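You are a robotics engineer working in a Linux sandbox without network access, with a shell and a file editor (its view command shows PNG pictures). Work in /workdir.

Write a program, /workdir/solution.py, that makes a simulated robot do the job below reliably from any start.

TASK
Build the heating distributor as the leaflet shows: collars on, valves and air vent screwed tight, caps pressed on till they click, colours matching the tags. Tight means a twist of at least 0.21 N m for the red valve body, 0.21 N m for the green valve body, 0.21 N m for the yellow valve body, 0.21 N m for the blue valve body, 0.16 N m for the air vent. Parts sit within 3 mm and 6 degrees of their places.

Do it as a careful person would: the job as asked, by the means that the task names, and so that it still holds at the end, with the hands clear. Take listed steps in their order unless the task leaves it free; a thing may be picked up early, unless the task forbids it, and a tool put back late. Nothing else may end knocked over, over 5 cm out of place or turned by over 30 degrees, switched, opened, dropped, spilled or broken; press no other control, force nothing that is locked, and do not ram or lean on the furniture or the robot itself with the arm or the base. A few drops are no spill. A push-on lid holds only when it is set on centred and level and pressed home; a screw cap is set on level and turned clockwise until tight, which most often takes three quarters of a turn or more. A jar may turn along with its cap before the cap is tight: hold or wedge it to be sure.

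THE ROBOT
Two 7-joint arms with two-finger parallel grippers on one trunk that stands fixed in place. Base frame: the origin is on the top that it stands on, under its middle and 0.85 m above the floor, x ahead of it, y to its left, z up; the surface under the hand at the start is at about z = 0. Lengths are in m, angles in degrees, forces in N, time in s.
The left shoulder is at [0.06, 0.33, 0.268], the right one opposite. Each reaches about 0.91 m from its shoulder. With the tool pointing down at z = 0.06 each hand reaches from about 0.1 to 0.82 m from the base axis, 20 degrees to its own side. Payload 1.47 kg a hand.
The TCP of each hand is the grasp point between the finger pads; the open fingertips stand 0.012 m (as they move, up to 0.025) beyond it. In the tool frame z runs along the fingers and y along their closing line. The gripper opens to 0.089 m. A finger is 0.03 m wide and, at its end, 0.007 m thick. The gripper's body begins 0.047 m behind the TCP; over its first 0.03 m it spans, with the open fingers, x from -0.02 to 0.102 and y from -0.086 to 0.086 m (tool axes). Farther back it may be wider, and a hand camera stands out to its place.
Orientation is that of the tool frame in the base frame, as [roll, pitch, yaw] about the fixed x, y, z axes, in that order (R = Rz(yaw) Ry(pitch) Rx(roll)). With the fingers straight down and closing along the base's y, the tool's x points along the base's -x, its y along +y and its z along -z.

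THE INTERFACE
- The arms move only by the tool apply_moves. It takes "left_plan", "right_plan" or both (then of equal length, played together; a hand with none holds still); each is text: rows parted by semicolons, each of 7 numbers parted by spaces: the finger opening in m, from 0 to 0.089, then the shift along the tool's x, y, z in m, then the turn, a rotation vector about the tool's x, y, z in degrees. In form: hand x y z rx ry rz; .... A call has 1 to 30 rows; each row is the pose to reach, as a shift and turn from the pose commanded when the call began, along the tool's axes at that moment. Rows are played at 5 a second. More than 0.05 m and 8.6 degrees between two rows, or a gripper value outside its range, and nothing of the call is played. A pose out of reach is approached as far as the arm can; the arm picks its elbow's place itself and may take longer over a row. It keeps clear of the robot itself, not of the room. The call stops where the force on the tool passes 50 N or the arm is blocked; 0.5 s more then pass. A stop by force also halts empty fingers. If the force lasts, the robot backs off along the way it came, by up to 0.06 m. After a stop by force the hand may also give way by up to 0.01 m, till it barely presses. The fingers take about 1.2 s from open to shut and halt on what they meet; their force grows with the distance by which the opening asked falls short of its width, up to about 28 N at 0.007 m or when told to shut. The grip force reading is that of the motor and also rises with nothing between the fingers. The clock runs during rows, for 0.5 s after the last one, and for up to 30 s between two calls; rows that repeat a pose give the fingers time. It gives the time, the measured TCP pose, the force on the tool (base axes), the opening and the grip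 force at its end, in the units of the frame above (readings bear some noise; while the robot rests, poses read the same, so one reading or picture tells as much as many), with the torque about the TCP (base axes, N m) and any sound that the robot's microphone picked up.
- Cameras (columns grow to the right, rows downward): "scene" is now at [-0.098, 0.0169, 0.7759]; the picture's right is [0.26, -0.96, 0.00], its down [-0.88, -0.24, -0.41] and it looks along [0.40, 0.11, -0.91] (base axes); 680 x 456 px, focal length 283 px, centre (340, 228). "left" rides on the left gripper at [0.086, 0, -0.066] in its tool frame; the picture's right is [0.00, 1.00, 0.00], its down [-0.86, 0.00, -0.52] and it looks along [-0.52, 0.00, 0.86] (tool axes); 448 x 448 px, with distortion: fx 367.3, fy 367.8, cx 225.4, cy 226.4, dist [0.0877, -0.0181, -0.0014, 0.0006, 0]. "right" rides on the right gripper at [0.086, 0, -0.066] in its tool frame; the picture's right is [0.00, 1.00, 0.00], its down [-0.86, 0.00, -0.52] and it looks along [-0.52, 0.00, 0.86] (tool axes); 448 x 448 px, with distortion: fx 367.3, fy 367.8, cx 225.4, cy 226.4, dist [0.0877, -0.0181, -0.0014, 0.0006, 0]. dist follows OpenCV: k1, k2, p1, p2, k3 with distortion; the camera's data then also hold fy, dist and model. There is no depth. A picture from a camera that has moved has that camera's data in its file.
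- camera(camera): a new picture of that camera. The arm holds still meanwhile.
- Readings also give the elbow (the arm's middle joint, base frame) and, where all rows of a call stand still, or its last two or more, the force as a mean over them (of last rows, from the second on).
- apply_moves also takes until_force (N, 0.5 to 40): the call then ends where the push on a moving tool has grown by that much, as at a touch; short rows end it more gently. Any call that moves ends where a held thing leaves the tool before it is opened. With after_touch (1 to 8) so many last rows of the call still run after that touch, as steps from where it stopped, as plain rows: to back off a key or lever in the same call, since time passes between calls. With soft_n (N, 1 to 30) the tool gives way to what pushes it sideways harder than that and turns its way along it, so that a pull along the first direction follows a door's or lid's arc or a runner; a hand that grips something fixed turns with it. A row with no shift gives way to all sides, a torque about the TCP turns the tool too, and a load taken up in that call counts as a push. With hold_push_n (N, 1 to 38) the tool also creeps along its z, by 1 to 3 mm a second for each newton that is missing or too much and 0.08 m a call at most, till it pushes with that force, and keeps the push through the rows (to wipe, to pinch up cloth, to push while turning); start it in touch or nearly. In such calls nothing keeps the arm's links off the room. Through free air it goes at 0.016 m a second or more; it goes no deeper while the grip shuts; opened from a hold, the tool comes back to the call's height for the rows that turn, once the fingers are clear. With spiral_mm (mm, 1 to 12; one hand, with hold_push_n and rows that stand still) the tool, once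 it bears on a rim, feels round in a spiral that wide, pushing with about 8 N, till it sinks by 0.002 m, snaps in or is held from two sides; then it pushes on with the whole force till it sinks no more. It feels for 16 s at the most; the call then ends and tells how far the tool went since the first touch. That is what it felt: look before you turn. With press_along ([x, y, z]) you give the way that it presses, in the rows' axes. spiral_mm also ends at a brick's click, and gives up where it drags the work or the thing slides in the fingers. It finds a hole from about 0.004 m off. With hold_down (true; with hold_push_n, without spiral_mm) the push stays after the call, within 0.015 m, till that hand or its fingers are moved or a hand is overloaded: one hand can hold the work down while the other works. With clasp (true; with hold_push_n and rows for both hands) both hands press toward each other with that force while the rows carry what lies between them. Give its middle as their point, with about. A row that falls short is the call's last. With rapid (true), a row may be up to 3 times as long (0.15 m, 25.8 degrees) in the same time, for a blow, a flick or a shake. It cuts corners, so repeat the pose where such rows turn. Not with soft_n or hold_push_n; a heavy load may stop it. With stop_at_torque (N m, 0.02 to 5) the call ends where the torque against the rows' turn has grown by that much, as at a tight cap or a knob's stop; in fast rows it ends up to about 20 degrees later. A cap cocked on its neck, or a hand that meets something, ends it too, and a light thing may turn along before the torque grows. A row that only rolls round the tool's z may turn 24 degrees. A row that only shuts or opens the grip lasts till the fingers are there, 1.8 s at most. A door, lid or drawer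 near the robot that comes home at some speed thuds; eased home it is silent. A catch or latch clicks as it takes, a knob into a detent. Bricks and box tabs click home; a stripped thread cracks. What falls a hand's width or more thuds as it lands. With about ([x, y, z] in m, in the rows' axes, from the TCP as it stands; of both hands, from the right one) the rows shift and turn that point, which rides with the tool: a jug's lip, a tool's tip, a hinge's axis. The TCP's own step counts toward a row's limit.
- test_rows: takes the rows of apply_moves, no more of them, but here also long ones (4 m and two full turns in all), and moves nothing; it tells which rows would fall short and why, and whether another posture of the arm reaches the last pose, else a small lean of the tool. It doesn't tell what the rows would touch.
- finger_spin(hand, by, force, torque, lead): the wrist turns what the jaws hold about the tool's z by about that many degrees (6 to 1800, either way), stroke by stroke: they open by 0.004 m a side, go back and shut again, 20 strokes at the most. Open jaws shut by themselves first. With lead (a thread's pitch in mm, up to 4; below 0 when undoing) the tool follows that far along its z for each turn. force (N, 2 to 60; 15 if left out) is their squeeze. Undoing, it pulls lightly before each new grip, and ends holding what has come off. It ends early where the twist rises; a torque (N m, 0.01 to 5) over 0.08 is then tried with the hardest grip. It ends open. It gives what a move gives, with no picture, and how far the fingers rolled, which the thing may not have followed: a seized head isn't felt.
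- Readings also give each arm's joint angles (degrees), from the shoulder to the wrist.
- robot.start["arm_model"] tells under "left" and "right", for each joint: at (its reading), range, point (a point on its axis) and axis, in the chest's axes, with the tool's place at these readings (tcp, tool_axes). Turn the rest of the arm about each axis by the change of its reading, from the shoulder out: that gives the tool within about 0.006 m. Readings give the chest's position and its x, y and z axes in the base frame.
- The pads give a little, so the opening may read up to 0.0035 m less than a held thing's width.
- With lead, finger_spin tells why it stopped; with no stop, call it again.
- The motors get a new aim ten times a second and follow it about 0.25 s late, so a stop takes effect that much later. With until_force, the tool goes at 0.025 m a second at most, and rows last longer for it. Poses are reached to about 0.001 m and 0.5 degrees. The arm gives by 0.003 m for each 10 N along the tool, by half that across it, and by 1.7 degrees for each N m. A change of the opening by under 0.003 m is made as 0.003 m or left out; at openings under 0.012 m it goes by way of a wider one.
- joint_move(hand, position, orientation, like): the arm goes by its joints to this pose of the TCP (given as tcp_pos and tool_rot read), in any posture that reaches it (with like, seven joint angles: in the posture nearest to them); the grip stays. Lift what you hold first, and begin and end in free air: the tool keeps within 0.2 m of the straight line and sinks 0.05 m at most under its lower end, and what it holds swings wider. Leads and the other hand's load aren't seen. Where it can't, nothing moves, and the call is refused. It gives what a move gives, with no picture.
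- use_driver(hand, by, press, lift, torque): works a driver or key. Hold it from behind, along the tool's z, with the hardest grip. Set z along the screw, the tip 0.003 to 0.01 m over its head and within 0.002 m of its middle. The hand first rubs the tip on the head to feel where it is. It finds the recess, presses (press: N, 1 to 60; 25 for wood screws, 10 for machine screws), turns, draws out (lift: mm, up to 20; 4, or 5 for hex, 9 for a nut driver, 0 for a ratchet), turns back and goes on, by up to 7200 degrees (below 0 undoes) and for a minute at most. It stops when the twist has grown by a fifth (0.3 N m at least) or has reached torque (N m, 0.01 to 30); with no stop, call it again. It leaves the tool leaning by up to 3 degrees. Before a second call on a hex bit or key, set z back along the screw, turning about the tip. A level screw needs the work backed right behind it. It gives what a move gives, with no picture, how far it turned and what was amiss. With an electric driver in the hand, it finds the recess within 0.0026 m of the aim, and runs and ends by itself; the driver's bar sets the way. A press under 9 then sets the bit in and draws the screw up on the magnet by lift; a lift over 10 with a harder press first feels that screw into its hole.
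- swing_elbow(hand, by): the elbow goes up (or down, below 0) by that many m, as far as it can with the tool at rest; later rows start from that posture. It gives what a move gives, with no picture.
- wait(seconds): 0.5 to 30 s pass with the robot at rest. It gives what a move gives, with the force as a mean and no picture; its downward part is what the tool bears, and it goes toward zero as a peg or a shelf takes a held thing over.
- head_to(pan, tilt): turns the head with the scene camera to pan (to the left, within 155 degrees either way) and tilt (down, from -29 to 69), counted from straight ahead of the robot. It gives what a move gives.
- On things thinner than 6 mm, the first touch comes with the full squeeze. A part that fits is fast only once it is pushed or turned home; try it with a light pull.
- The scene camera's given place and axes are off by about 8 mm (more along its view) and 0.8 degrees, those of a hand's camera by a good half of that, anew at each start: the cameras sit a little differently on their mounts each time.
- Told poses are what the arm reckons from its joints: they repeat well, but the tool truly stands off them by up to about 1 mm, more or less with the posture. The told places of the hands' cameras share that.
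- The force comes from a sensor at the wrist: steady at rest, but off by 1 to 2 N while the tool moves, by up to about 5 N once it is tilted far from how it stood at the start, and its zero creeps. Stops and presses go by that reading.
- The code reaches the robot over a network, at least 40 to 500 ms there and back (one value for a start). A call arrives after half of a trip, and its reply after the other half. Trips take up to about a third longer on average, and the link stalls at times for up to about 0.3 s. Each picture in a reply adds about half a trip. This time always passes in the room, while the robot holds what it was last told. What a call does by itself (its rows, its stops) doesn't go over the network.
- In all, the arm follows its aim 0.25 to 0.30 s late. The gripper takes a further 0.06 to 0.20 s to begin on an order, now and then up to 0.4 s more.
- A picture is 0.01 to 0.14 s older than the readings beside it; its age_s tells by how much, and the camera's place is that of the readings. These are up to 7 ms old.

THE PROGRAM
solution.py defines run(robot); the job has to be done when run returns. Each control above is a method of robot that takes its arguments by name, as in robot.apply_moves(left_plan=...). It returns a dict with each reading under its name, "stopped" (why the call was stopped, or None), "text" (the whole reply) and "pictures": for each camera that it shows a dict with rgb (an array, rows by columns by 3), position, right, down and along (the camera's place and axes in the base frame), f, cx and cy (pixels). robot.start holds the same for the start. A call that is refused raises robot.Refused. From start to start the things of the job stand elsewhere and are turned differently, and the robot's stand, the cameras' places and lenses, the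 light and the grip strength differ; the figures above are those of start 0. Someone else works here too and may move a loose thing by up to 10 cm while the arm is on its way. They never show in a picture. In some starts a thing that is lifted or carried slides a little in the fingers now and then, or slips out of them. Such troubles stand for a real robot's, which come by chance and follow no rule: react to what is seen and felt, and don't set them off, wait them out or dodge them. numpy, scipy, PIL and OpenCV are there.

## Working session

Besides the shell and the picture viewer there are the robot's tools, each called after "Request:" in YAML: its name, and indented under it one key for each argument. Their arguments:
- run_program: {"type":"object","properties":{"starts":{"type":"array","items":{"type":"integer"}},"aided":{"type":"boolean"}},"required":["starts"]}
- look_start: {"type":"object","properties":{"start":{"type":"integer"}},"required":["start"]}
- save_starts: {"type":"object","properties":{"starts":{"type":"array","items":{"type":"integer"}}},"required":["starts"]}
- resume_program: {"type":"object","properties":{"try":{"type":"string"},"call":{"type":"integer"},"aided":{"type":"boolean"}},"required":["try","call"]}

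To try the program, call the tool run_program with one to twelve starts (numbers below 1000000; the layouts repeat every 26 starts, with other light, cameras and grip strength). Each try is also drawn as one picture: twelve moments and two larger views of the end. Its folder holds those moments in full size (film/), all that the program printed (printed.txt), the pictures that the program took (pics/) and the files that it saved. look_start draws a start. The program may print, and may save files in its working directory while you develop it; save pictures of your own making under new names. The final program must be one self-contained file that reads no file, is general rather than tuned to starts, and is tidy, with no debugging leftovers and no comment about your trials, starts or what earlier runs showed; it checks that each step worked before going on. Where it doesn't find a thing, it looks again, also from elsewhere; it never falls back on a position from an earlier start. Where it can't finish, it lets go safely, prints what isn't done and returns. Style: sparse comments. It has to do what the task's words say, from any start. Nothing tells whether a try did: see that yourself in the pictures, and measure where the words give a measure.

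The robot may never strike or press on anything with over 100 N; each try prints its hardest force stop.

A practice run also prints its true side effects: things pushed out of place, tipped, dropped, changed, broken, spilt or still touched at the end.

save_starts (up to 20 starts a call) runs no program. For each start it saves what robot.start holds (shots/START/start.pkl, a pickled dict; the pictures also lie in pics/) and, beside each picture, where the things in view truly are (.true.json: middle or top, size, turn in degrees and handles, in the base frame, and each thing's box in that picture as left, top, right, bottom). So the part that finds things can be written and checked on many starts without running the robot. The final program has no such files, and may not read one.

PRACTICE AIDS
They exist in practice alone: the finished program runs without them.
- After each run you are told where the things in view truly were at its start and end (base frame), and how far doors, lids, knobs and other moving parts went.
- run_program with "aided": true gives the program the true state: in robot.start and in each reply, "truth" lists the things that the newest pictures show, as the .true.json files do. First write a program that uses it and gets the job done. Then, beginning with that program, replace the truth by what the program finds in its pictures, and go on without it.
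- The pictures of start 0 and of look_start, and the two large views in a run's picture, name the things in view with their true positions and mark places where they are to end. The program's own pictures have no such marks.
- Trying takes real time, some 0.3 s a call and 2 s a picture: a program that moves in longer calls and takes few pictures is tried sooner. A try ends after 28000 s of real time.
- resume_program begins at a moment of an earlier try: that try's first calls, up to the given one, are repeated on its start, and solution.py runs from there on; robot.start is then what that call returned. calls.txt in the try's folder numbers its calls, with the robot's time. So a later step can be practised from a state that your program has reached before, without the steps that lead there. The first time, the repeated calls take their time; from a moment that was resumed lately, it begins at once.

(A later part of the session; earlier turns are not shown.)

```bash
cd /workdir && cat src/h_job.py
```

```text
# ---------------------------------------------------------------- the job

Pick = namedtuple("Pick", "arm part grasps ways user")


class Job:
    def __init__(self, robot):
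        self.link, self.bench = Link(robot), Bench()
        self.arms = left, right = Arm(self.link, "left"), Arm(self.link, "right")
        left.other, right.other = right, left
        self.busy, self.lost = set(self.arms), np.zeros(3)
        self.searches = self.in_vain = 0

    def nearest(self, point):
        return sorted(self.arms, key=lambda arm: flat_distance(arm.chain.shoulder, point))

    def park(self, arm):
        postures = (np.r_[PARKED, roll] for roll in sorted(range(-120, 121, 40), key=lambda roll: abs(roll - arm.q[6])))
        arm.travel([Way(0, 0, arm.chain.pose(q), q) for q in postures], self.bench.aloft)
        self.busy.discard(arm)

    def use(self, arm):
        if arm.other in self.busy:
            self.park(arm.other)
        self.busy.add(arm)

    def peer(self, arm, target, distance, dip, headings):
        """A picture of the target from one of these headings; None if the arm can't get there."""
        self.use(arm)
        aloft = self.bench.aloft
        ways = arm.ways([[look_pose(target, distance, heading, dip)] for heading in headings], aloft, aloft)
        if not ways:
            return None
        arm.travel(ways, aloft)
        return arm.look()

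    # ------------------------------------------------------------ looking round

    def sweep(self, x, ys):
        views = [self.peer(self.nearest((x, y))[0], vec(x, y, 0), 0.44, 88, range(-90, 91, 15)) for y in ys]
        return [view for view in views if view]

    def survey(self):
        bench, views = self.bench, []
        for x, ys in ((0.27, (-0.5, -0.28, -0.06, 0.14, 0.36, 0.58, 0.78)), (0.24, np.arange(0.7, -0.65, -0.21)),
                      (0.31, np.arange(-0.6, 0.9, 0.16))):
            views += self.sweep(x, ys)
            bench.bar, quality = find_bar(bench.shape, views)
            trays = [pose for quality, pose in find_trays(views)[:2] if quality > 0.58]
            print("survey", round(quality, 2), bench.bar.p.round(3), bearing(bench.bar.R[:, 0]).round(), [t.p.round(3) for t in trays], file=LOG)  #dbg
            if quality > 0.45 and len(trays) == 2:
                break
        else:
            raise Trouble("the bar and the two trays were not found")
        bench.trays = trays
        for arm in self.nearest(self.nearest(bench.bar.p)[0].chain.shoulder * -1):
            if flat_distance(arm.chain.shoulder, bench.bar.p) < 0.66:
                views += self.calibrate(arm)
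        bench.tags, lead = read_tags(bench.bar, views)
        for distance in (0.24, 0.3, 0.35):
            if lead < 0.3:
                facing = bearing(bench.bar.R[:, 1])
                view = self.peer(self.nearest(bench.bar.p)[0], bench.bar.p, distance, 62, facing + np.arange(-45, 46, 15))
                views += [view] if view and bench.follow_bar(view) else []
                bench.tags, lead = read_tags(bench.bar, views)
        print("tags", bench.tags, round(lead, 2), file=LOG)  #dbg
        if lead < 0.15:
            raise Trouble("the tags could not be read")
        return views

    def calibrate(self, arm):
        """Finds how the hand's camera sits, from pictures of the bar taken from several sides."""
        bench, side = self.bench, np.sign(arm.chain.shoulder[1])
        for attempt in range(3):
            outward, views = bearing(bench.bar.p - arm.chain.shoulder) + 20 * attempt, []
            for heading, distance, dip in ((-75, 0.27, 75), (-15, 0.23, 58), (45, 0.23, 60), (105, 0.27, 80), (160, 0.27, 70), (15, 0.32, 85)):
                if len(views) < 4:
                    view = self.peer(arm, bench.bar.p + TUBE_Z * Z, distance, dip, outward + side * heading + vec(-15, 0, 15))
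                    views += [view] if view else []
            if len(views) < 3:
                return []
            bar, shape = bench.bar, bench.shape
            x = fit(shape, views, lambda x: [(v.told @ nudge(x[3:])).inverse @ bar @ on_table(*x[:3]) for v in views],
                    (0.006, 0.006, 2, 0.004, 0.004, 0.008, 0.4, 0.4, 0.4), (12, 9, 6, 4, 3, 2, 1.5, 1, 1))
            arm.mount.fix, bench.bar = nudge(x[3:]), bar @ on_table(*x[:3])
            print("calib", arm.side, (x * vec(1e3, 1e3, 1, 1e3, 1e3, 1e3, 1, 1, 1)).round(1), [round(agreement(shape, v, bench.bar), 2) for v in views], file=LOG)  #dbg
            if min(agreement(shape, view, bench.bar) for view in views) > 0.45:
                arm.mount.measured = True
                return views
            arm.mount.fix = Pose()
            self.seek_bar(arm)
        raise Trouble(f"the {arm.side} camera could not be calibrated")

    def seek_bar(self, arm):
        bench, views = self.bench, []
        for shift in (0, 0.12, -0.12, 0.25, -0.25):
            view = self.peer(arm, vec(0.26, bench.bar.p[1] + shift, 0), 0.42, 88, range(0, 360, 30))
            if view:
                views.append(view)
                pose, quality = find_bar(bench.shape, views)
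                if quality > 0.45:
                    bench.bar = pose
                    return
        raise Trouble("the bar was not found")

    def search(self, kinds):
        """Looks for missing parts, first where one was lost, from another height and side each time."""
        bench, self.searches, self.in_vain = self.bench, self.searches + 1, self.in_vain + 1
        distance, dip, x = ((0.4, 88, 0.27), (0.3, 75, 0.3), (0.3, 80, 0.14), (0.36, 65, 0.25))[(self.in_vain - 1) % 4]
        near, missing = self.lost * vec(1, 1, 0), sum(map(bench.missing, kinds))
        places = [vec(x, y, 0) for y in np.arange(-0.6, 0.95, 0.45 * distance) if y > bench.leaflet.pose.p[1] + 0.2]
        for place in [near] + sorted(places, key=lambda place: flat_distance(place, near)):
            for arm in self.nearest(place):
                view = self.peer(arm, place, distance, dip, 70 * self.searches + np.arange(-75, 76, 25))
                if view:
                    print("   search", place.round(2), [(p.kind.name, p.middle.round(3).tolist(), p.pose.axis.round(1).tolist(), round(p.merit, 2)) for p in self.review(view) if p.kind in kinds], "call", CALLS[0], file=LOG); break  #dbg
                    self.review(view)
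                    break
            if sum(map(bench.missing, kinds)) < missing:
                self.in_vain = 0
                return

    def review(self, view):
        bench = self.bench
        if view.mount.measured:
            bench.follow_trays([view])
            if view.shows(view.project(bench.bar(np.outer(np.linspace(-0.15, 0.15, 10), X) + TUBE_Z * Z))).mean() > 0.45:
                bench.follow_bar(view)
        return bench.note(view)

    # ------------------------------------------------------------ taking and putting down

    def strain_at(self, arm, seat):
        """How hard it is for the arm to work at the seat."""
        top = self.bench.bar((seat.x, 0, 0))
        paths = [[Pose(top + z * Z, tool_axes(heading)) for z in (CARRY_Z, 0.11)] for heading in range(0, 360, 30)]
        return np.sort(arm.strain(paths, ROOM))[1] if arm.mount.measured else np.inf

    def plan(self, parts, fits, least):
        """The easiest of the parts to take, and how; fits pairs the arms with the seats that they can work at."""
        bench = self.bench
        solids = {part: bench.solids(part, fringe=least > 0) for part in parts}
        ranked = [(clear_grasps(part, solids[part], least), part) for part in parts]
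        ranked = sorted((entry for entry in ranked if entry[0]),
                        key=lambda entry: entry[0][0].toll + 30 * entry[1].handled - 60 * min(entry[1].merit, 0.3))
        for options, part in ranked:
            users = [arm for arm in self.arms if any(user is arm and seat.kind is part.kind for user, seat in fits)]
            for arm in sorted(self.nearest(part.middle), key=lambda arm: arm not in users):
                self.use(arm)
                for batch in (options[:40], options[40:240]):
                    tolls = vec(*(grasp.toll for grasp in batch)) + 15 * min(part.handled, 4) * arm.random.random(len(batch))
                    paths = approaches([grasp.pose for grasp in batch], [part.middle] * len(batch), bench.aloft)
                    ways = arm.ways(paths, solids[part], bench.aloft, tolls)
                    if ways:
                        return Pick(arm, part, batch, ways, arm.other if users == [arm.other] else arm)
        return None

    def take(self, plan, least):
        """Looks at the part from above, grips it and lifts it; returns the grasp used."""
        bench, arm, part = self.bench, plan.arm, plan.part
        part.handled, self.lost = part.handled + 1, part.middle
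        grasp = plan.grasps[arm.travel(plan.ways, bench.aloft).index]
        seen = [p for p in self.review(arm.look()) if p.kind is part.kind and p.overlaps(part) and p.merit > 0]
        print("   hover", part.kind.name, [(round(p.merit, 2), (1000 * (p.middle - part.middle)).round(1).tolist()) for p in seen], file=LOG)  #dbg
        if not seen:
            raise Trouble(f"the {part.kind.name} is not where it was")
        part = seen[0]
        bench.forget(part)
        bench.parts.append(part)
        solids = bench.solids(part, fringe=least > 0)
        options = [g for g in clear_grasps(part, solids, least - 0.001, grasp.pose) if g.toll < grasp.toll + 60]
        options.sort(key=lambda g: g.toll + 0.5 * turn_between(g.pose, grasp.pose))
        grasp = next((g for g in options if arm.can_follow([backed(g.pose, HOVER_Z), g.pose], solids)), None)
        if grasp is None:
            raise Trouble(f"there is no room for the fingers at the {part.kind.name}")
        print("   grasp", arm.side[0], plan.user.side[0], part.kind.name, part.middle.round(4), part.pose.axis.round(2), "toll", round(grasp.toll), "room", round(grasp.room * 1e3, 1), "open", round(grasp.opening, 4), "tilt", round(angle_between(grasp.pose.axis, -Z)), grasp.flips, file=LOG)  #dbg
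        part.failed.append(grasp.pose)
        arm.settle(backed(grasp.pose, HOVER_Z - 0.01), grasp.opening)
        idle = arm.weight
        touched = arm.feel(grasp.pose.p, 0.024, 5, grasp.pose.axis)
        if not arm.is_at(grasp.pose, 0.0025 if touched else 0.004, 4):
            raise Trouble(f"the fingers did not get round the {part.kind.name}")
        arm.grip(0)
        at_grip, width = arm.pose, arm.width
        if not max(grasp.width - 0.008, 0.002) < width < grasp.width + 0.0035:
            raise Trouble(f"the {part.kind.name} was not gripped")
        self.try_lift(arm, part, idle)
        arm.held, arm.gripped = Part(part.kind, centred(at_grip.inverse @ part.pose, part.kind)), width
        arm.held.handled = part.handled - 1
        bench.forget(part)
        self.withdraw(arm)
        return grasp

    def try_lift(self, arm, part, idle):
        """Lifts the gripped part a little, and sets it back if it brings something heavy along."""
        low = arm.pose
        if arm.slide(low + -0.012 * low.axis, 0.006):
            raise Trouble(f"the {part.kind.name} did not come up")
        print("   lift", round(arm.weight - idle, 1), file=LOG)  #dbg
        if arm.weight - idle > 2.3:
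            self.link.call("wait", seconds=0.5)
            if arm.weight - idle > 2.3:
                arm.slide(low, 0.004)
                part.snags += 1
                if part.snags > 1:
                    raise Impasse(f"a {part.kind.name} is jammed on something and can't be lifted by itself")
                raise Trouble(f"the {part.kind.name} is caught on something")

    def withdraw(self, arm):
        """Lifts the hand clear of everything on the table."""
        pose = arm.pose
        if pose.p[2] < 0.07 and pose.axis[2] < -0.8 and arm.slide(backed(pose, 0.09)):
            raise Trouble(f"the {arm.side} hand was stopped as it drew back")
        arm.rise(CARRY_Z if arm.held else max(HOVER_Z, CARRY_Z if pose.axis[2] > -0.8 else 0))

    def placings(self, arm, tip, taker):
        """Ways to set the held part on a free spot where the taker can pick it up well, and the tool's poses there."""
        bench, held = self.bench, arm.held
        kind, solids = held.kind, bench.solids()
        tool = Pose(R=turn(arm.pose.R[:, 1], tip) @ arm.pose.R)
        axis = (tool @ held.pose).axis
        lying = abs(axis[2]) < 0.7
        tool = Pose(R=aligning(axis, unit(axis * vec(1, 1, 0)) if lying else np.sign(axis[2]) * Z) @ tool.R)
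        tool = tool + ((kind.width if lying else kind.height) / 2 * Z - tool(held.middle))
        options = [(Pose(spot, turn(Z, yaw)) @ tool, gap) for spot, gap in bench.free_spots() for yaw in range(0, 360, 20)]
        options = [options[i] for i in arm.random.permutation(len(options))[:900]]
        ends, gaps = [end for end, _ in options], vec(*(gap for _, gap in options))
        then = [next_grasp(Part(kind, end @ held.pose), arm.random.uniform(0, 360)) for end in ends]
        room = hand_room(ends, arm.width + 0.014, solids)
        if taker:
            room = np.minimum(room, hand_room(then, kind.girth + 0.012, solids))
        good = np.flatnonzero(room > 0.003)[:300]
        tolls = 4000 * np.maximum(0.012 - room[good], 0) + 2000 * np.maximum(0.02 - gaps[good], 0)
        if taker:
            tolls += taker.strain(approaches([then[i] for i in good], [ends[i](held.middle) for i in good], bench.aloft), solids)
        ends, tolls = [ends[i] for i in good[np.isfinite(tolls)]], tolls[np.isfinite(tolls)]
        paths = [[end + (CARRY_Z + 0.01 - end.p[2]) * Z, end + 0.08 * Z, end] for end in ends]
        return arm.ways(paths, solids, bench.aloft, tolls), ends

    def put_down(self, arm, flip, user):
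        """Sets the held part down for the user, tipped up by a quarter turn if flip."""
        bench, held = self.bench, arm.held
        for tip, taker in product((90, 0) if flip else (0,), (user, user.other, None)):
            ways, ends = self.placings(arm, tip, taker)
            if ways:
                break
        way = arm.travel(ways, bench.aloft)
        end = ends[way.index]
        print("   put", tip, taker and taker.side, "at", end(held.middle).round(3), "tool z", end.axis.round(2), "cost", round(way.cost), file=LOG)  #dbg
        self.check_hold(arm)
        arm.settle(way.pose, within=0.002)
        if not arm.feel(end.p + 0.02 * Z, 0, 6):
            arm.settle(end + 0.02 * Z, within=0.002)
            arm.feel(end.p - 0.005 * Z, 0.025, 4)
        self.check_hold(arm)
        print("      down", round(1e3 * (arm.pose.p[2] - end.p[2]), 1), file=LOG)  #dbg
        if arm.pose.p[2] > end.p[2] + 0.012:
            raise Trouble(f"something is in the way of the {held.kind.name}")
        placed = Part(held.kind, arm.pose @ held.pose, 0.3)
        placed.handled = held.handled
        arm.grip(arm.width + 0.014)
        arm.held = None
        bench.parts.append(placed)
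< truncated lines 264-286 >
            if not measure_held(arm, view):
                raise Trouble(f"the {kind.name} has shifted in the fingers")
            view.block(moved_balls(arm.pose, arm.load))
            if not bench.follow_bar(view):
                self.seek_bar(arm)
            elif self.set_on(arm, seat):
                return seat
            else:
                seat.misses += 1
                self.withdraw(arm)
        raise Trouble(f"the {kind.name} did not go onto its place")

    def set_on(self, arm, seat):
        """Lowers the held part onto the seat; tells whether it came to rest at the right height."""
        held, stud = arm.held, self.bench.bar((seat.x, 0, 0))
        axis = (arm.pose @ held.pose).axis
        tool = Pose(R=aligning(axis, Z) @ arm.pose.R)
        tool = tool + (stud - tool(held.pose.p))
        arm.settle(tool + max(seat.entry + 0.012, CLEAR_Z) * Z)
        if arm.feel(tool.p + (seat.entry + 0.008) * Z, 0, 5):
            return False
        # Each miss tells where the stud is not, and a touch on its chamfer that it is near.
        spots = 0.0004 * vec(*product(range(-12, 13), range(-12, 13), [0]))
        belief = (1 + (np.linalg.norm(spots, axis=1) / 0.0015) ** 2) ** -2.0
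        for _ in range(8):
            aim = tool + spots[np.argmax(belief)]
            arm.settle(aim + (seat.entry + 0.007) * Z, within=0.0015)
            touched = arm.feel(aim.p + (seat.start - 0.006) * Z, 0.04, 6)
            foot = arm.pose(held.pose.p)
            print("   set_on", held.kind.name, "x", seat.x, "aim", (1e3 * spots[np.argmax(belief)][:2]).round(1), "at", (1e3 * (foot - stud)).round(1), "touched", touched, "stud", stud.round(4), file=LOG)  #dbg
            self.check_hold(arm)
            if not touched or not seat.start - 0.004 < foot[2] < seat.entry + 0.004:
                break
            if foot[2] < seat.start + min(0.55 * (seat.entry - seat.start), 0.005):
                seat.state, seat.z, arm.held = SET_ON, np.clip(foot[2], seat.home, seat.start + 0.001), None
                return True
            off = flat_distance(spots.T, foot - stud)
            belief *= 0.02 + (ramp(off, 0.0006, 0.0014) * ramp(off, 0.003, 0.002) if foot[2] < seat.entry - 0.0007 else ramp(off, 0.001, 0.0022))
            arm.rise(aim.p[2] + seat.entry + 0.007)
        return False

    def upright_at(self, arm, seat, tips, opening):
        """The tool straight over the seat at its present heading, with the fingertips at this height."""
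        return Pose(self.bench.bar((seat.x, 0, tips + fingertip(opening))), tool_axes(heading_of(arm.pose)))

    def regrip(self, arm, seat, height, opening, back):
        """Lets go, rolls back, and takes hold again this far up the part; returns the idle torque."""
        arm.grip(opening)
        if arm.roll(max(arm.arc(self.bench.solids(seat.x), opening)[0], -back)):
            raise Trouble("the hand was stopped as it rolled back")
        arm.settle(self.upright_at(arm, seat, seat.z + height, seat.kind.girth), within=0.001)
        idle = arm.twist
        arm.grip(0)
        if not -0.003 < arm.width - seat.kind.girth < 0.007:
            raise Trouble(f"the {seat.kind.name} is not on its stud")
        return idle

    def screw(self, arm, seat):
        """Turns the part in, stroke by stroke, and tightens it."""
        kind, solids = seat.kind, self.bench.solids(seat.x)
        loose, turned, stops = kind.girth + 0.009, 0, 0
        while turned < 2500 and stops < 6:
            arm.slide(arm.pose + -0.0015 * Z)
            before, ahead = heading_of(arm.pose), arm.arc(solids, loose)[1]
            stopped = arm.roll(ahead, stop_at_torque=0.1)
            stroke = (before - heading_of(arm.pose) + 10) % 360 - 10
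            turned, seat.z = turned + max(stroke, 30), max(seat.z - kind.pitch * stroke / 360, seat.home)
            print("   stroke", round(stroke), "of", ahead, "stopped", stopped, "T", arm.read("ft_torque"), "F", arm.read("contact_force"), "z", arm.pose.p[2].round(4), "total", round(turned), file=LOG)  #dbg
            if stopped or arm.twist > 0.1:
                stops += 1
                if self.tighten(arm, seat):
                    arm.grip(loose + 0.005)
                    seat.z = seat.home
                    return
            self.regrip(arm, seat, kind.hold + 0.001, loose, 330)
        raise Trouble(f"the {kind.name} does not get tight")

    def tighten(self, arm, seat):
        """Small turns until the wrist reads well over the twist asked for; a valve is held by its flats.

        A torque stop leaves the hand springing back, so plain steps come last."""
        kind, goal = seat.kind, 1.6 * seat.kind.tight
        height, opening, steps = (0.006, 0.04, 32) if kind.sort == "valve" else (kind.hold, kind.girth + 0.009, 9)
        ahead = arm.arc(self.bench.solids(seat.x), opening)[1]
        idle = self.regrip(arm, seat, height, opening, max(110 - ahead, 0))
        if not arm.roll(30, 1, stop_at_torque=0.1) and arm.twist - idle < 0.08:
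            return False
        twists = [arm.twist - idle]
        while twists[-1] < goal and len(twists) <= steps:
            arm.roll(np.clip((goal + 0.04 - twists[-1]) / 0.1, 1, 2))
            twists.append(arm.twist - idle)
        print("      twists", np.round(twists, 2).tolist(), "w", arm.width, file=LOG)  #dbg
        return max(twists[-3:]) > 1.3 * kind.tight

    def press(self, arm, seat):
        """Presses the cap home with the shut fingertips."""
        top = seat.home + seat.kind.height
        for attempt in range(3):
            if attempt == 0:
                arm.rise(top + 0.018 + fingertip(0))
            above = self.upright_at(arm, seat, top + 0.014, 0)
            arm.settle(above)
            arm.grip(0)
            self.link.heard = ""
            arm.play([(0, 0, 0, z, 0, 0, 0) for z in np.r_[0.004, np.arange(0.008, 0.034, 0.0015)]], until_force=38)
            print("   press", repr(self.link.heard), "tips", round(arm.pose.p[2] - 0.025, 4), "F", arm.read("contact_force"), file=LOG)  #dbg
            if "snap" in self.link.heard or "click" in self.link.heard:
                seat.z = seat.home
                return
        raise Trouble(f"the {seat.kind.name} did not click")

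    def fasten(self, arm, seat):
        if seat.kind.pitch:
            self.screw(arm, seat)
        else:
            arm.grip(seat.kind.girth + 0.012)
            if seat.kind.sort == "cap":
                self.press(arm, seat)
        self.withdraw(arm)
        self.verify(arm, seat)

    def verify(self, arm, seat):
        """Looks whether the part is home, and from other sides before believing that it is not."""
        bench, states = self.bench, []
        for swing in (0, 60, -120):
            view = arm.look() if not swing else self.peer(
                arm, bench.bar(seat.pose.p + 0.015 * Z), 0.2, 50, heading_of(arm.pose) + swing + np.arange(-45, 46, 15))
            if view and bench.follow_bar(view):
                states.append(bench.inspect(view, seat))
                if states[-1] == DONE:
                    break
        seat.state = max(states, default=SET_ON)
        if seat.state != DONE:
            seat.z = seat.start
            raise Trouble(f"the {seat.kind.name} is not home")

    def revisit(self, seat):
        """Goes back to a part that is set on but not yet fastened."""
        bench, kind = self.bench, seat.kind
        arm = min(self.arms, key=lambda arm: self.strain_at(arm, seat))
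        self.use(arm)
        solids, opening, tips = bench.solids(seat.x), kind.girth + 0.012, seat.z + kind.hold + 0.001
        lows = [Pose(bench.bar((seat.x, 0, tips + fingertip(opening))), tool_axes(heading)) for heading in range(0, 360, 15)]
        tolls = 3000 * np.maximum(0.01 - hand_room(lows, opening, solids), 0) + 20 * arm.random.random(len(lows))
        arm.travel(arm.ways([[backed(low, CARRY_Z), low] for low in lows], solids, bench.aloft, tolls), bench.aloft)
        view = arm.look()
        if not bench.follow_bar(view):
            return self.seek_bar(arm)
        if kind is COLLAR or bench.inspect(view, seat) == EMPTY:
            return self.verify(arm, seat)
        low = self.upright_at(arm, seat, tips, opening)
        arm.settle(backed(low, CARRY_Z - 0.005), opening)
        if kind.pitch:
            if arm.feel(low.p, 0.03, 5):
                raise Trouble(f"the fingers met something at the {kind.name}")
            self.regrip(arm, seat, kind.hold + 0.001, opening, 330)
        self.fasten(arm, seat)

    # ------------------------------------------------------------ the steps

    def advance(self, seats):
        """One move towards filling these seats."""
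        bench = self.bench
        for seat in seats:
            if seat.state == SET_ON:
                return self.revisit(seat)
        empty = [seat for seat in seats if seat.state == EMPTY]
        kinds = {seat.kind for seat in empty}
        parts = [part for part in bench.parts if part.kind in kinds]
        if not parts or any(map(bench.missing, kinds)) and not self.in_vain:
            if self.in_vain >= 8:
                raise Impasse(f"a {next(filter(bench.missing, kinds)).name} can't be found")
            return self.search(kinds)
        strains = {(arm, seat): self.strain_at(arm, seat) for arm in self.arms for seat in empty}
        fits = {(arm, seat) for (arm, seat), strain in strains.items() if strain < strains[arm.other, seat] + 70}
        if not fits:
            raise Trouble(f"neither arm reaches the place of the {empty[0].kind.name}")
        blockers = [other for other in bench.parts if other not in parts
                    and any(flat_distance(other.middle, part.middle) < 0.07 for part in parts)]
        for choice, least in ((parts, 0.0015), (blockers, 0.0015), (parts, -0.001)):
            plan = self.plan(choice, fits, least)
            if plan:
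                break
        else:
            for part in parts:
                bench.forget(part)
            raise Trouble(f"the fingers can't get at the {parts[0].kind.name}")
        grasp = self.take(plan, least)
        arm, kind = plan.arm, plan.part.kind
        centric = angle_between(grasp.pose.axis, -Z) < 5 and abs(arm.held.middle[0]) < 0.002
        places = [seat for seat in empty if seat.kind is kind and (arm, seat) in fits]
        if places and arm.holds_upright and grasp.width == kind.girth and (centric or not kind.pitch):
            self.fasten(arm, self.mount(arm, places))
        else:
            self.put_down(arm, grasp.flips, plan.user)

    def empty_hand(self, arm, anywhere):
        if arm.lost_hold:
            self.lost, self.in_vain, arm.held = arm.pose.p, 0, None
        if arm.held and anywhere:
            arm.feel(arm.pose.p * vec(1, 1, 0), 0.04, 4)
            self.lost, self.in_vain, arm.held = arm.pose.p, 0, None
        if not arm.held and arm.opening == 0 and arm.pose.p[2] < HOVER_Z - 0.02:
            arm.grip(min(arm.width + 0.012, OPEN))
        self.withdraw(arm)
        if arm.held:
            self.put_down(arm, False, arm)

    def recover(self):
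        """Brings both hands up, empty."""
        for arm in self.arms:
            for attempt in range(4):
                try:
                    self.empty_hand(arm, attempt > 2)
                    break
                except Trouble as trouble:
                    print(trouble)
                    print("TROUBLE in recover", trouble, "call", CALLS[0], file=LOG)  #dbg

    def take_stock(self):
        bench, views = self.bench, self.survey()
        bench.seats, self.lost = leaflet_seats(bench.tags), bench.bar.p
        bench.follow_trays([view for view in views if view.mount.measured])
        for view in views:
            if any(viewing([view], tray.p, 260) for tray in bench.trays):
                bench.note(view)
        print("parts", [(p.kind.name, p.middle.round(3).tolist(), round(p.merit, 2)) for p in bench.parts], file=LOG)  #dbg

    def build(self):
        self.take_stock()
        for sort in ("collar", "valve", "air vent", "cap"):
            seats = [seat for seat in self.bench.seats if seat.kind.sort == sort]
            for _ in range(10 + 6 * len(seats)):
                if all(seat.state == DONE for seat in seats):
                    break
                try:
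                    print("t", self.link.reading["clock"], "call", CALLS[0], [s.state for s in self.bench.seats], file=LOG)  #dbg
                    self.advance(seats)
                except Trouble as trouble:
                    print(f"{trouble}; trying again")
                    print("TROUBLE", trouble, "call", CALLS[0], file=LOG)  #dbg
                    if STOP_AT_TROUBLE(trouble): return  #dbg
                    self.recover()
            else:
                return

    def leave(self):
        self.recover()
        for arm in list(self.busy):
            self.park(arm)


def centred(pose, kind):
    """A part's pose in the tool's frame once the jaws have squared it up."""
    part, axis = Part(kind, pose), pose.axis
    square = unit(axis * (vec(1, 0, 1) if abs(axis[1]) < 0.7 else Y))
    R = aligning(axis, square) @ pose.R
    return Pose(part.middle * vec(1, abs(part.middle[1]) > 0.008, 1) - R[:, 2] * kind.height / 2, R)


def measure_held(arm, view):
    """Finds how the part sits between the fingers; tells whether that is clear and secure."""
    held, local = arm.held, view.pose.inverse @ arm.pose
    kind, middle, fits = held.kind, held.middle, []
    rolls = (0, 30) if kind.pitch else (0,)
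    for (slip, spread), roll in product(((0, (0.0015, 0.0006, 1)), (0, (0.003, 0.003, 5)), (0.005, (0.003, 0.003, 5))), rolls):
        def place(x):
            return Pose(middle + (x[0], x[1], x[2] + slip), turn(Y, x[3])) @ (held.pose + -middle) @ Pose(R=turn(Z, roll + x[4]))

        x = fit(kind.shape, [view], lambda x: [local @ place(x)], (spread[0], 0.001, *spread[1:], 15 if kind.pitch else 0.1), (7, 5, 3, 2, 1.3, 1))
        fits.append((agreement(kind.shape, view, arm.pose @ place(x)), place(x), x + (0, 0, slip, 0, roll)))
    steady, slipped = (max(some, key=lambda entry: entry[0]) for some in (fits[:len(rolls)], fits[len(rolls):]))
    moved = abs(slipped[2][2]) > 0.002 or abs(slipped[2][3]) > 3
    quality, pose, _ = slipped if moved and slipped[0] > steady[0] + 0.03 else steady
    print("   held", kind.name, [(round(f[0], 2), (f[2] * vec(1e3, 1e3, 1e3, 1, 1)).round(1).tolist()) for f in (steady, slipped)], "SLIP" if pose is slipped[1] else "", file=LOG)  #dbg
    if quality > 0.3:
        held.pose = pose
    return quality > 0.3


def run(robot):
    job = Job(robot)
    for stage in (job.build, job.leave):
        try:
            stage()
        except (Trouble, Impasse) as trouble:
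            print(trouble)
    undone = [seat.kind.name for seat in job.bench.seats if seat.state != DONE]
    print("Not done: " + ", ".join(undone or ["everything"]) if undone or not job.bench.seats else "The distributor is built.")
```

```bash
cd /workdir && sed -n 262,288p src/h_job.py; cat src/g_bench.py
```

```text
        arm.held = None
        bench.parts.append(placed)
        self.withdraw(arm)

    def check_hold(self, arm):
        if arm.lost_hold:
            raise Trouble(f"the {arm.held.kind.name} slipped out of the fingers")

    # ------------------------------------------------------------ mounting

    def mount(self, arm, seats):
        """Sets the held part on the first of the seats that it can be brought to."""
        bench, kind = self.bench, arm.held.kind
        seat = min(seats, key=lambda seat: (seat.misses, seat.x))
        for attempt in range(4):
            def over(yaw, z):
                return bench.bar @ Pose((seat.x, 0, z), turn(Z, yaw)) @ arm.held.pose.inverse

            solids, yaws = bench.solids(seat.x), np.arange(0, 360, 15)
            room = hand_room([over(yaw, seat.start) for yaw in yaws], kind.girth + 0.012, solids)
            yaws, room = yaws[room > 0.001], room[room > 0.001]
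            tolls = 3000 * np.maximum(0.01 - room, 0) + 40 * attempt * arm.random.random(len(yaws))
            arm.travel(arm.ways([[over(yaw, CLEAR_Z + 0.012), over(yaw, seat.start)] for yaw in yaws], solids, bench.aloft, tolls), bench.aloft)
            self.check_hold(arm)
            view = arm.look()
            if not measure_held(arm, view):
                raise Trouble(f"the {kind.name} has shifted in the fingers")
# ---------------------------------------------------------------- what is known of the bench

# Keep-out zones of the workplace: the things along the back, the wall, the camera's pole and the shelves overhead.
ROOM = [box((0.425, -2, 0), (1, 2, 0.035)), box((0.48, -2, 0), (1, 2, 0.27)), box((0.6, -2, 0), (1, 2, 1)),
        cylinder(0.06, 0, 0.85, Pose((-0.02, 0, 0))), box((0, 0.3, 0.69), (1, 2, 1)), box((0.38, -2, 0.87), (1, 2, 1))]
# Low things stand here in places only; where there is no other way, the hand feels its way in.
FRINGE = [box((0.42, -2, 0), (1, 2, 0.072)), box((0.442, -2, 0), (1, 2, 0.108))]
LEAFLET_Z, CLEAR_Z, HOVER_Z, CARRY_Z = 0.275, 0.138, 0.175, 0.195
EMPTY, SET_ON, DONE = range(3)


class Seat:
    """A place on the bar, with the heights of the part's foot: entering, set on and home."""

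    def __init__(self, kind, x, entry, start, home):
        self.kind, self.x, self.entry, self.start, self.home = kind, x, entry, start, home
        self.state, self.z, self.misses = EMPTY, start, 0

    @property
    def pose(self):
        return Pose((self.x, 0, self.z))


def leaflet_seats(tags):
    return [*(Seat(COLLAR, x, STUD_Z, BOSS_Z, BOSS_Z) for x in STUD_X),
            *(Seat(VALVES[tag], x, STUD_Z, 0.082, 0.076) for x, tag in zip(STUD_X, tags)),
            Seat(VENT, VENT_X, VENT_STUD_Z, 0.072, 0.0653),
            *(Seat(CAPS[tag], x, 0.123, 0.113, 0.1105) for x, tag in zip(STUD_X, tags))]


def read_tags(bar, views):
    """The tags' colours from the inlet on, and the lead of that reading over the next best."""
    patch = np.array([(x, y, 0) for x in np.linspace(-0.016, 0.016, 9) for y in np.linspace(-0.009, 0.009, 7)])
    votes, weights = np.zeros((4, 4)), np.full(4, 0.1)
    for view, (i, x) in product(views, enumerate(STUD_X)):
        tag = bar @ tag_pose(x)
        facing, uv = unit(view.pose.p - tag.p) @ tag.axis, view.project(tag(patch))
        if facing > 0.3 and view.shows(uv).all():
            votes[i] += [facing * sample(view.paints[colour], uv).mean() for colour in COLOURS]
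            weights[i] += facing
    ranked = sorted((sum(votes[i, c] / weights[i] for i, c in enumerate(order)), order) for order in permutations(range(4)))
    return [COLOURS[c] for c in ranked[-1][1]], ranked[-1][0] - ranked[-2][0]


class Bench:
    def __init__(self):
        self.bar, self.tags = None, COLOURS
        self.trays, self.parts, self.seats = [], [], []

    @property
    def shape(self):
        """The bar with what is on it; the flats of what is screwed on may face anywhere."""
        prisms = bar_prisms(self.tags)
        for seat in self.seats:
            if seat.state != EMPTY:
                prisms += seat.kind.prisms(seat.pose)
        return Shape(prisms)

    @property
    def leaflet(self):
        """The leaflet leans back beyond the tray on the right."""
        edge = min(tray(TRAY.points)[:, 1].min() for tray in self.trays) - 0.008
        return box((0, edge - 0.47, 0), (0.2, edge, 0.36), Pose((0.15, 0, 0), turn(Y, 36)))

    @property
    def aloft(self):
        """What the arms keep clear of on their way."""
        if not self.trays:
            return ROOM + [box((0.14, -2, 0), (1, 2, LEAFLET_Z))]
        return ROOM + [self.leaflet, box((0, -2, 0), (1, 2, CLEAR_Z))]

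    def solids(self, *without, fringe=True):
        solids = ROOM + [self.leaflet] + FRINGE * fringe
        solids += [box(low - (0.001, 0.001, 0), high + (0.001, 0.001, 0), tray) for tray in self.trays for low, high in tray_rims()]
        solids += [box((-0.156, -0.031, 0), (0.156, 0.049, 0.053), self.bar), box((-0.156, -0.018, 0), (0.156, 0.018, BOSS_Z), self.bar)]
        solids += [box((x - 0.011, -0.065, 0), (x + 0.011, 0.065, 0.003), self.bar) for x in FEET_X]
        solids += [cylinder(0.009, BOSS_Z, STUD_Z, self.bar @ Pose((x, 0, 0))) for x in (*STUD_X, VENT_X) if x not in without]
        mounted = [Part(s.kind, self.bar @ s.pose) for s in self.seats if s.state != EMPTY and s.x not in without]
        return solids + [solid for part in self.parts + mounted if part not in without for solid in part.solids()]

    def floor(self, point):
        return TRAY_FLOOR if any((np.abs(tray.inverse(point)[:2]) < TRAY_HALF).all() for tray in self.trays) else 0.0

    def wanted(self, kind):
        return sum(seat.kind is kind and seat.state == EMPTY for seat in self.seats)

    def missing(self, kind):
        return max(self.wanted(kind) - sum(part.kind is kind and part.merit > 0.05 for part in self.parts), 0)

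    def follow_bar(self, view):
        """Brings the bar's place up to date; tells whether it was found about where it stood."""
        shape, fits = self.shape, []
        for shift in (0, -0.058, 0.058):
            pose = fit_flat(shape, [view], self.bar @ Pose((shift, 0, 0)), (9, 6, 4, 2.5, 1.5, 1))
            fits.append((agreement(shape, view, pose) - 0.04 * bool(shift), pose))
        quality, pose = max(fits, key=lambda entry: entry[0])
        print("   bar", np.round([f[0] for f in fits], 2), "moved", (1000 * self.bar.inverse(pose.p)[:2]).round(1), file=LOG)  #dbg
        if quality > 0.45:
            self.bar = pose
        return quality > 0.45

    def inspect(self, view, seat):
        """The seat's state as this view shows it."""
        kind, fits = seat.kind, []
        shape = kind.shape if kind is not COLLAR else Shape(kind.shape.prisms, kind.shape.solid + [rod("brass", 0.018, 0, 0.022)])
        for roll in (0, 30) if kind.pitch else (0,):
            def place(x):
                return self.bar @ Pose((seat.x + x[0], x[1], seat.z + x[2]), turn(Z, roll + x[3]))

            x = fit(shape, [view], lambda x: [view.pose.inverse @ place(x)], (0.0005, 0.0005, 0.003, 15 if kind.pitch else 0.1), (6, 4, 2.5, 1.5, 1))
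            fits.append((agreement(shape, view, place(x)), seat.z + x[2] - seat.home))
        quality, height = max(fits)
        # The boss under a collar has a collar's outline, so there the paint decides.
        facing = bearing(self.bar.inverse(view.pose.p) - seat.pose.p)
        wall = [(seat.pose @ Pose(R=turn(Z, facing + a)))((0.015, 0, z)) for a in range(-50, 51, 20) for z in (0.003, 0.005, 0.007)]
        there = sample(view.paints["black"], view.project(self.bar(wall))).mean() > 0.22 if kind is COLLAR else quality > 0.48
        print("   inspect", kind.name, "edge", round(quality, 2), "paint", round(sample(view.paints["black"], view.project(self.bar(wall))).mean(), 2), "dz", round(height * 1e3, 1), file=LOG)  #dbg
        return EMPTY if not there else SET_ON if height > 0.003 else DONE

    def follow_trays(self, views):
        """Only views that between them show a tray's whole rim are used, as shadows mislead otherwise."""
        for i, tray in enumerate(self.trays):
            shown = [view.shows(view.project(tray(TRAY.points))) for view in views]
            if np.any(shown, 0).mean() > 0.85:
                near = [view for view, rim in zip(views, shown) if rim.mean() > 0.3]
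                pose = fit_flat(TRAY, near, tray, (4, 2.5, 1.5, 1), (0.004, 0.004, 1))
                found = [(np.mean([agreement(TRAY, view, pose) for view in near]), pose)]
                for quality, pose in found if found[0][0] > 0.5 else find_trays(near):
                    if quality > 0.5 and flat_distance(pose.p, tray.p) < 0.12:
                        self.trays[i] = pose
                        break

    def note(self, view):
        """Brings the loose parts up to date, and returns those that this view shows."""
        kinds = list(dict.fromkeys(seat.kind for seat in self.seats if seat.state == EMPTY))
        covered = [self.bar(prism.corners) for prism in self.shape.solid]
        seen = [part for part in find_parts(view, kinds, self.floor, covered, self.parts)
                if clearance(part.balls(0)[None], [self.leaflet])[0] > 0]
        for part in seen:
            part.merit += 0.5 * (0.4 - np.linalg.norm(part.middle - view.pose.p)) - 0.15 * (not view.mount.measured)
        for part in self.parts:
            around = part.middle + 0.03 * vec(X, -X, Y, -Y)
            if view.shows(view.project(around)).all() and not any(part.overlaps(s) and s.kind is part.kind for s in seen):
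                part.merit -= 0.3
        for part in seen:
            rivals = [old for old in self.parts if old.overlaps(part)]
            for old in rivals:
                if old.kind is part.kind:
                    part.failed, part.handled, part.snags = old.failed, old.handled, old.snags
            if all(old.merit < part.merit + 0.2 for old in rivals):
                self.parts = [old for old in self.parts if old not in rivals] + [part]
        kept = []
        for part in sorted(self.parts, key=lambda part: -part.merit):
            if part.merit > (-0.2 if sum(k.kind is part.kind for k in kept) < self.wanted(part.kind) else 0.2):
                kept.append(part)
        self.parts = kept
        return seen

    def forget(self, part):
        self.parts = [old for old in self.parts if not old.overlaps(part)]

    def free_spots(self):
        ends = [tray(TRAY.points)[:, 1] for tray in self.trays]
        grid = vec(*((x, y, 0.01, 0.034) for x in np.arange(0.17, 0.37, 0.025) for y in np.arange(np.min(ends), np.max(ends), 0.025)))
        gap = clearance(grid[:, None], self.solids())
        return [(vec(x, y, self.floor(vec(x, y, 0))), g) for (x, y, _, _), g in zip(grid, gap) if g > 0]


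# ---------------------------------------------------------------- grasps

Grasp = namedtuple("Grasp", "pose width toll flips opening room", defaults=(None, None))


def pinch(point, lowest, width, heading, tilt):
    """The tool's pose with its pads on the point and their lowest corner at this height."""
    R = tool_axes(heading, tilt)
    depth = (point[2] - lowest - 0.015 * abs(R[2, 0])) / -R[2, 2]
    return Pose(point + R[:, 2] * (depth - fingertip(width)), R)


def grasps(part):
    """The ways to take a part, each with a toll for what makes it second best."""
    kind, axis, middle = part.kind, part.pose.axis, part.middle
    if abs(axis[2]) > 0.7:
        foot = middle - kind.height / 2 * Z
        point, lowest = foot + (kind.hold + min(0.008, kind.height / 2)) * Z, foot[2] + kind.hold
        leans = [(0, 0, 0), (12, 0, 30), (-12, 0, 30)] + [(0, shift, 2500 * abs(shift)) for shift in (-0.008, -0.004, 0.004, 0.008)]
        leans += [] if kind is COLLAR else [(24, 0, 40), (-24, 0, 40)]
        for heading, (tilt, shift, toll) in product(range(0, 360, 10), leans):
            toll += 100 * (axis[2] < 0 or bool(toll and kind.pitch))
            yield Grasp(pinch(point, lowest, kind.girth, heading, tilt) @ Pose(shift * X), kind.girth, toll, False)
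        for heading, tilt in product(range(0, 360, 10), (-35, -29)) if axis[2] < 0 else ():
            yield Grasp(pinch(middle, foot[2] + 0.002, kind.girth, heading, tilt), kind.girth, 35 + tilt, True)
        # A collar that is hemmed in is taken by its wall, with a finger's corner in the bore.
        for heading, side in product(range(0, 360, 15), (-1, 1)) if kind is COLLAR else ():
            R = tool_axes(heading, 40)
            yield Grasp(Pose(foot + 0.0035 * Z - R @ (-0.0143, side * 0.0116, fingertip(0)), R), 0.007, 130, False)
        return
    floor = middle[2] - kind.width / 2
    for lowest, shift in product((0.002, 0.0095), (0, -0.006, 0.006, 0.012)):
        point, toll = part.pose((0, 0, 0.47 * kind.height + shift)), 1500 * abs(shift) + 3000 * (lowest - 0.002)
        width = 0.0323 if kind.sort == "valve" else kind.girth
        for tilt in (-35, -29, -23):
            if 830 * shift - tilt > 26.5:
                yield Grasp(pinch(point, floor + lowest, width, bearing(-axis), tilt), width, toll + (35 + tilt), True)
        for way, tilt in product((axis, -axis), (0, 15, -15) if lowest < 0.005 else (0,)):
            yield Grasp(pinch(point, floor + lowest, width, bearing(way), tilt), width, toll + 110 + abs(tilt), False)
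    for lowest, side in product((0.002, 0.0095), (-90, 90)):
        yield Grasp(pinch(middle, floor + lowest, kind.height, bearing(axis) + side, 0), kind.height, 170 + 3000 * lowest, False)


def next_grasp(part, heading):
    """The grasp that brings a part on: from straight above if it stands, else one that can tip it up."""
    kind, axis, middle = part.kind, part.pose.axis, part.middle
    if axis[2] > 0.7:
        return pinch(middle, middle[2] - kind.height / 2 + kind.hold, kind.girth, heading, 0)
    if axis[2] < -0.7:
        return pinch(middle, middle[2] - kind.height / 2 + 0.002, kind.girth, heading, -32)
    return pinch(middle, middle[2] - kind.width / 2 + 0.002, kind.girth, bearing(-axis), -29)


def approaches(poses, middles, aloft):
    """The paths to these grasps, each beginning with a look from straight above the part if there is room."""
    above = [Pose((*middle[:2], HOVER_Z), tool_axes(heading_of(pose))) for pose, middle in zip(poses, middles)]
    return [[hover if room > 0.002 else backed(pose, HOVER_Z), backed(pose, HOVER_Z), pose]
            for pose, hover, room in zip(poses, above, hand_room(above, 0.045, aloft) if poses else ())]


def clear_grasps(part, solids, least, like=None):
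    """The grasps that leave the hand this much room, each with the best opening to come in with."""
    options = [grasp for grasp in grasps(part) if like is None or turn_between(grasp.pose, like) < 35]
    found = []
    for width in {grasp.width for grasp in options}:
        alike = [grasp for grasp in options if grasp.width == width]
        ends = [grasp.pose for grasp in alike]
        entries = [pose + -back * pose.axis for pose in ends for back in (0, 0.012, 0.03, 0.07)]
        plays = vec(0.002, 0.0035, 0.005, 0.007)
        room = vec(*(hand_room(entries, width + 2 * play, solids).reshape(len(alike), -1).min(1) for play in plays))
        room = np.minimum(room, hand_room(ends, width, solids))
        for grasp, gaps in zip(alike, room.T):
            best = np.argmax(np.minimum(gaps, plays) + 0.01 * plays)
            margin = min(gaps[best], plays[best])
            if margin > least:
                toll = grasp.toll + 4000 * (0.007 - margin) + 20000 * max(0.003 - margin, 0)
                toll += 45 * sum(abs(grasp.pose.R[:, 1] @ failed.R[:, 1]) > 0.94 for failed in part.failed)
                found.append(grasp._replace(toll=toll, opening=width + 2 * plays[best], room=margin))
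    return sorted(found, key=lambda grasp: grasp.toll)
```

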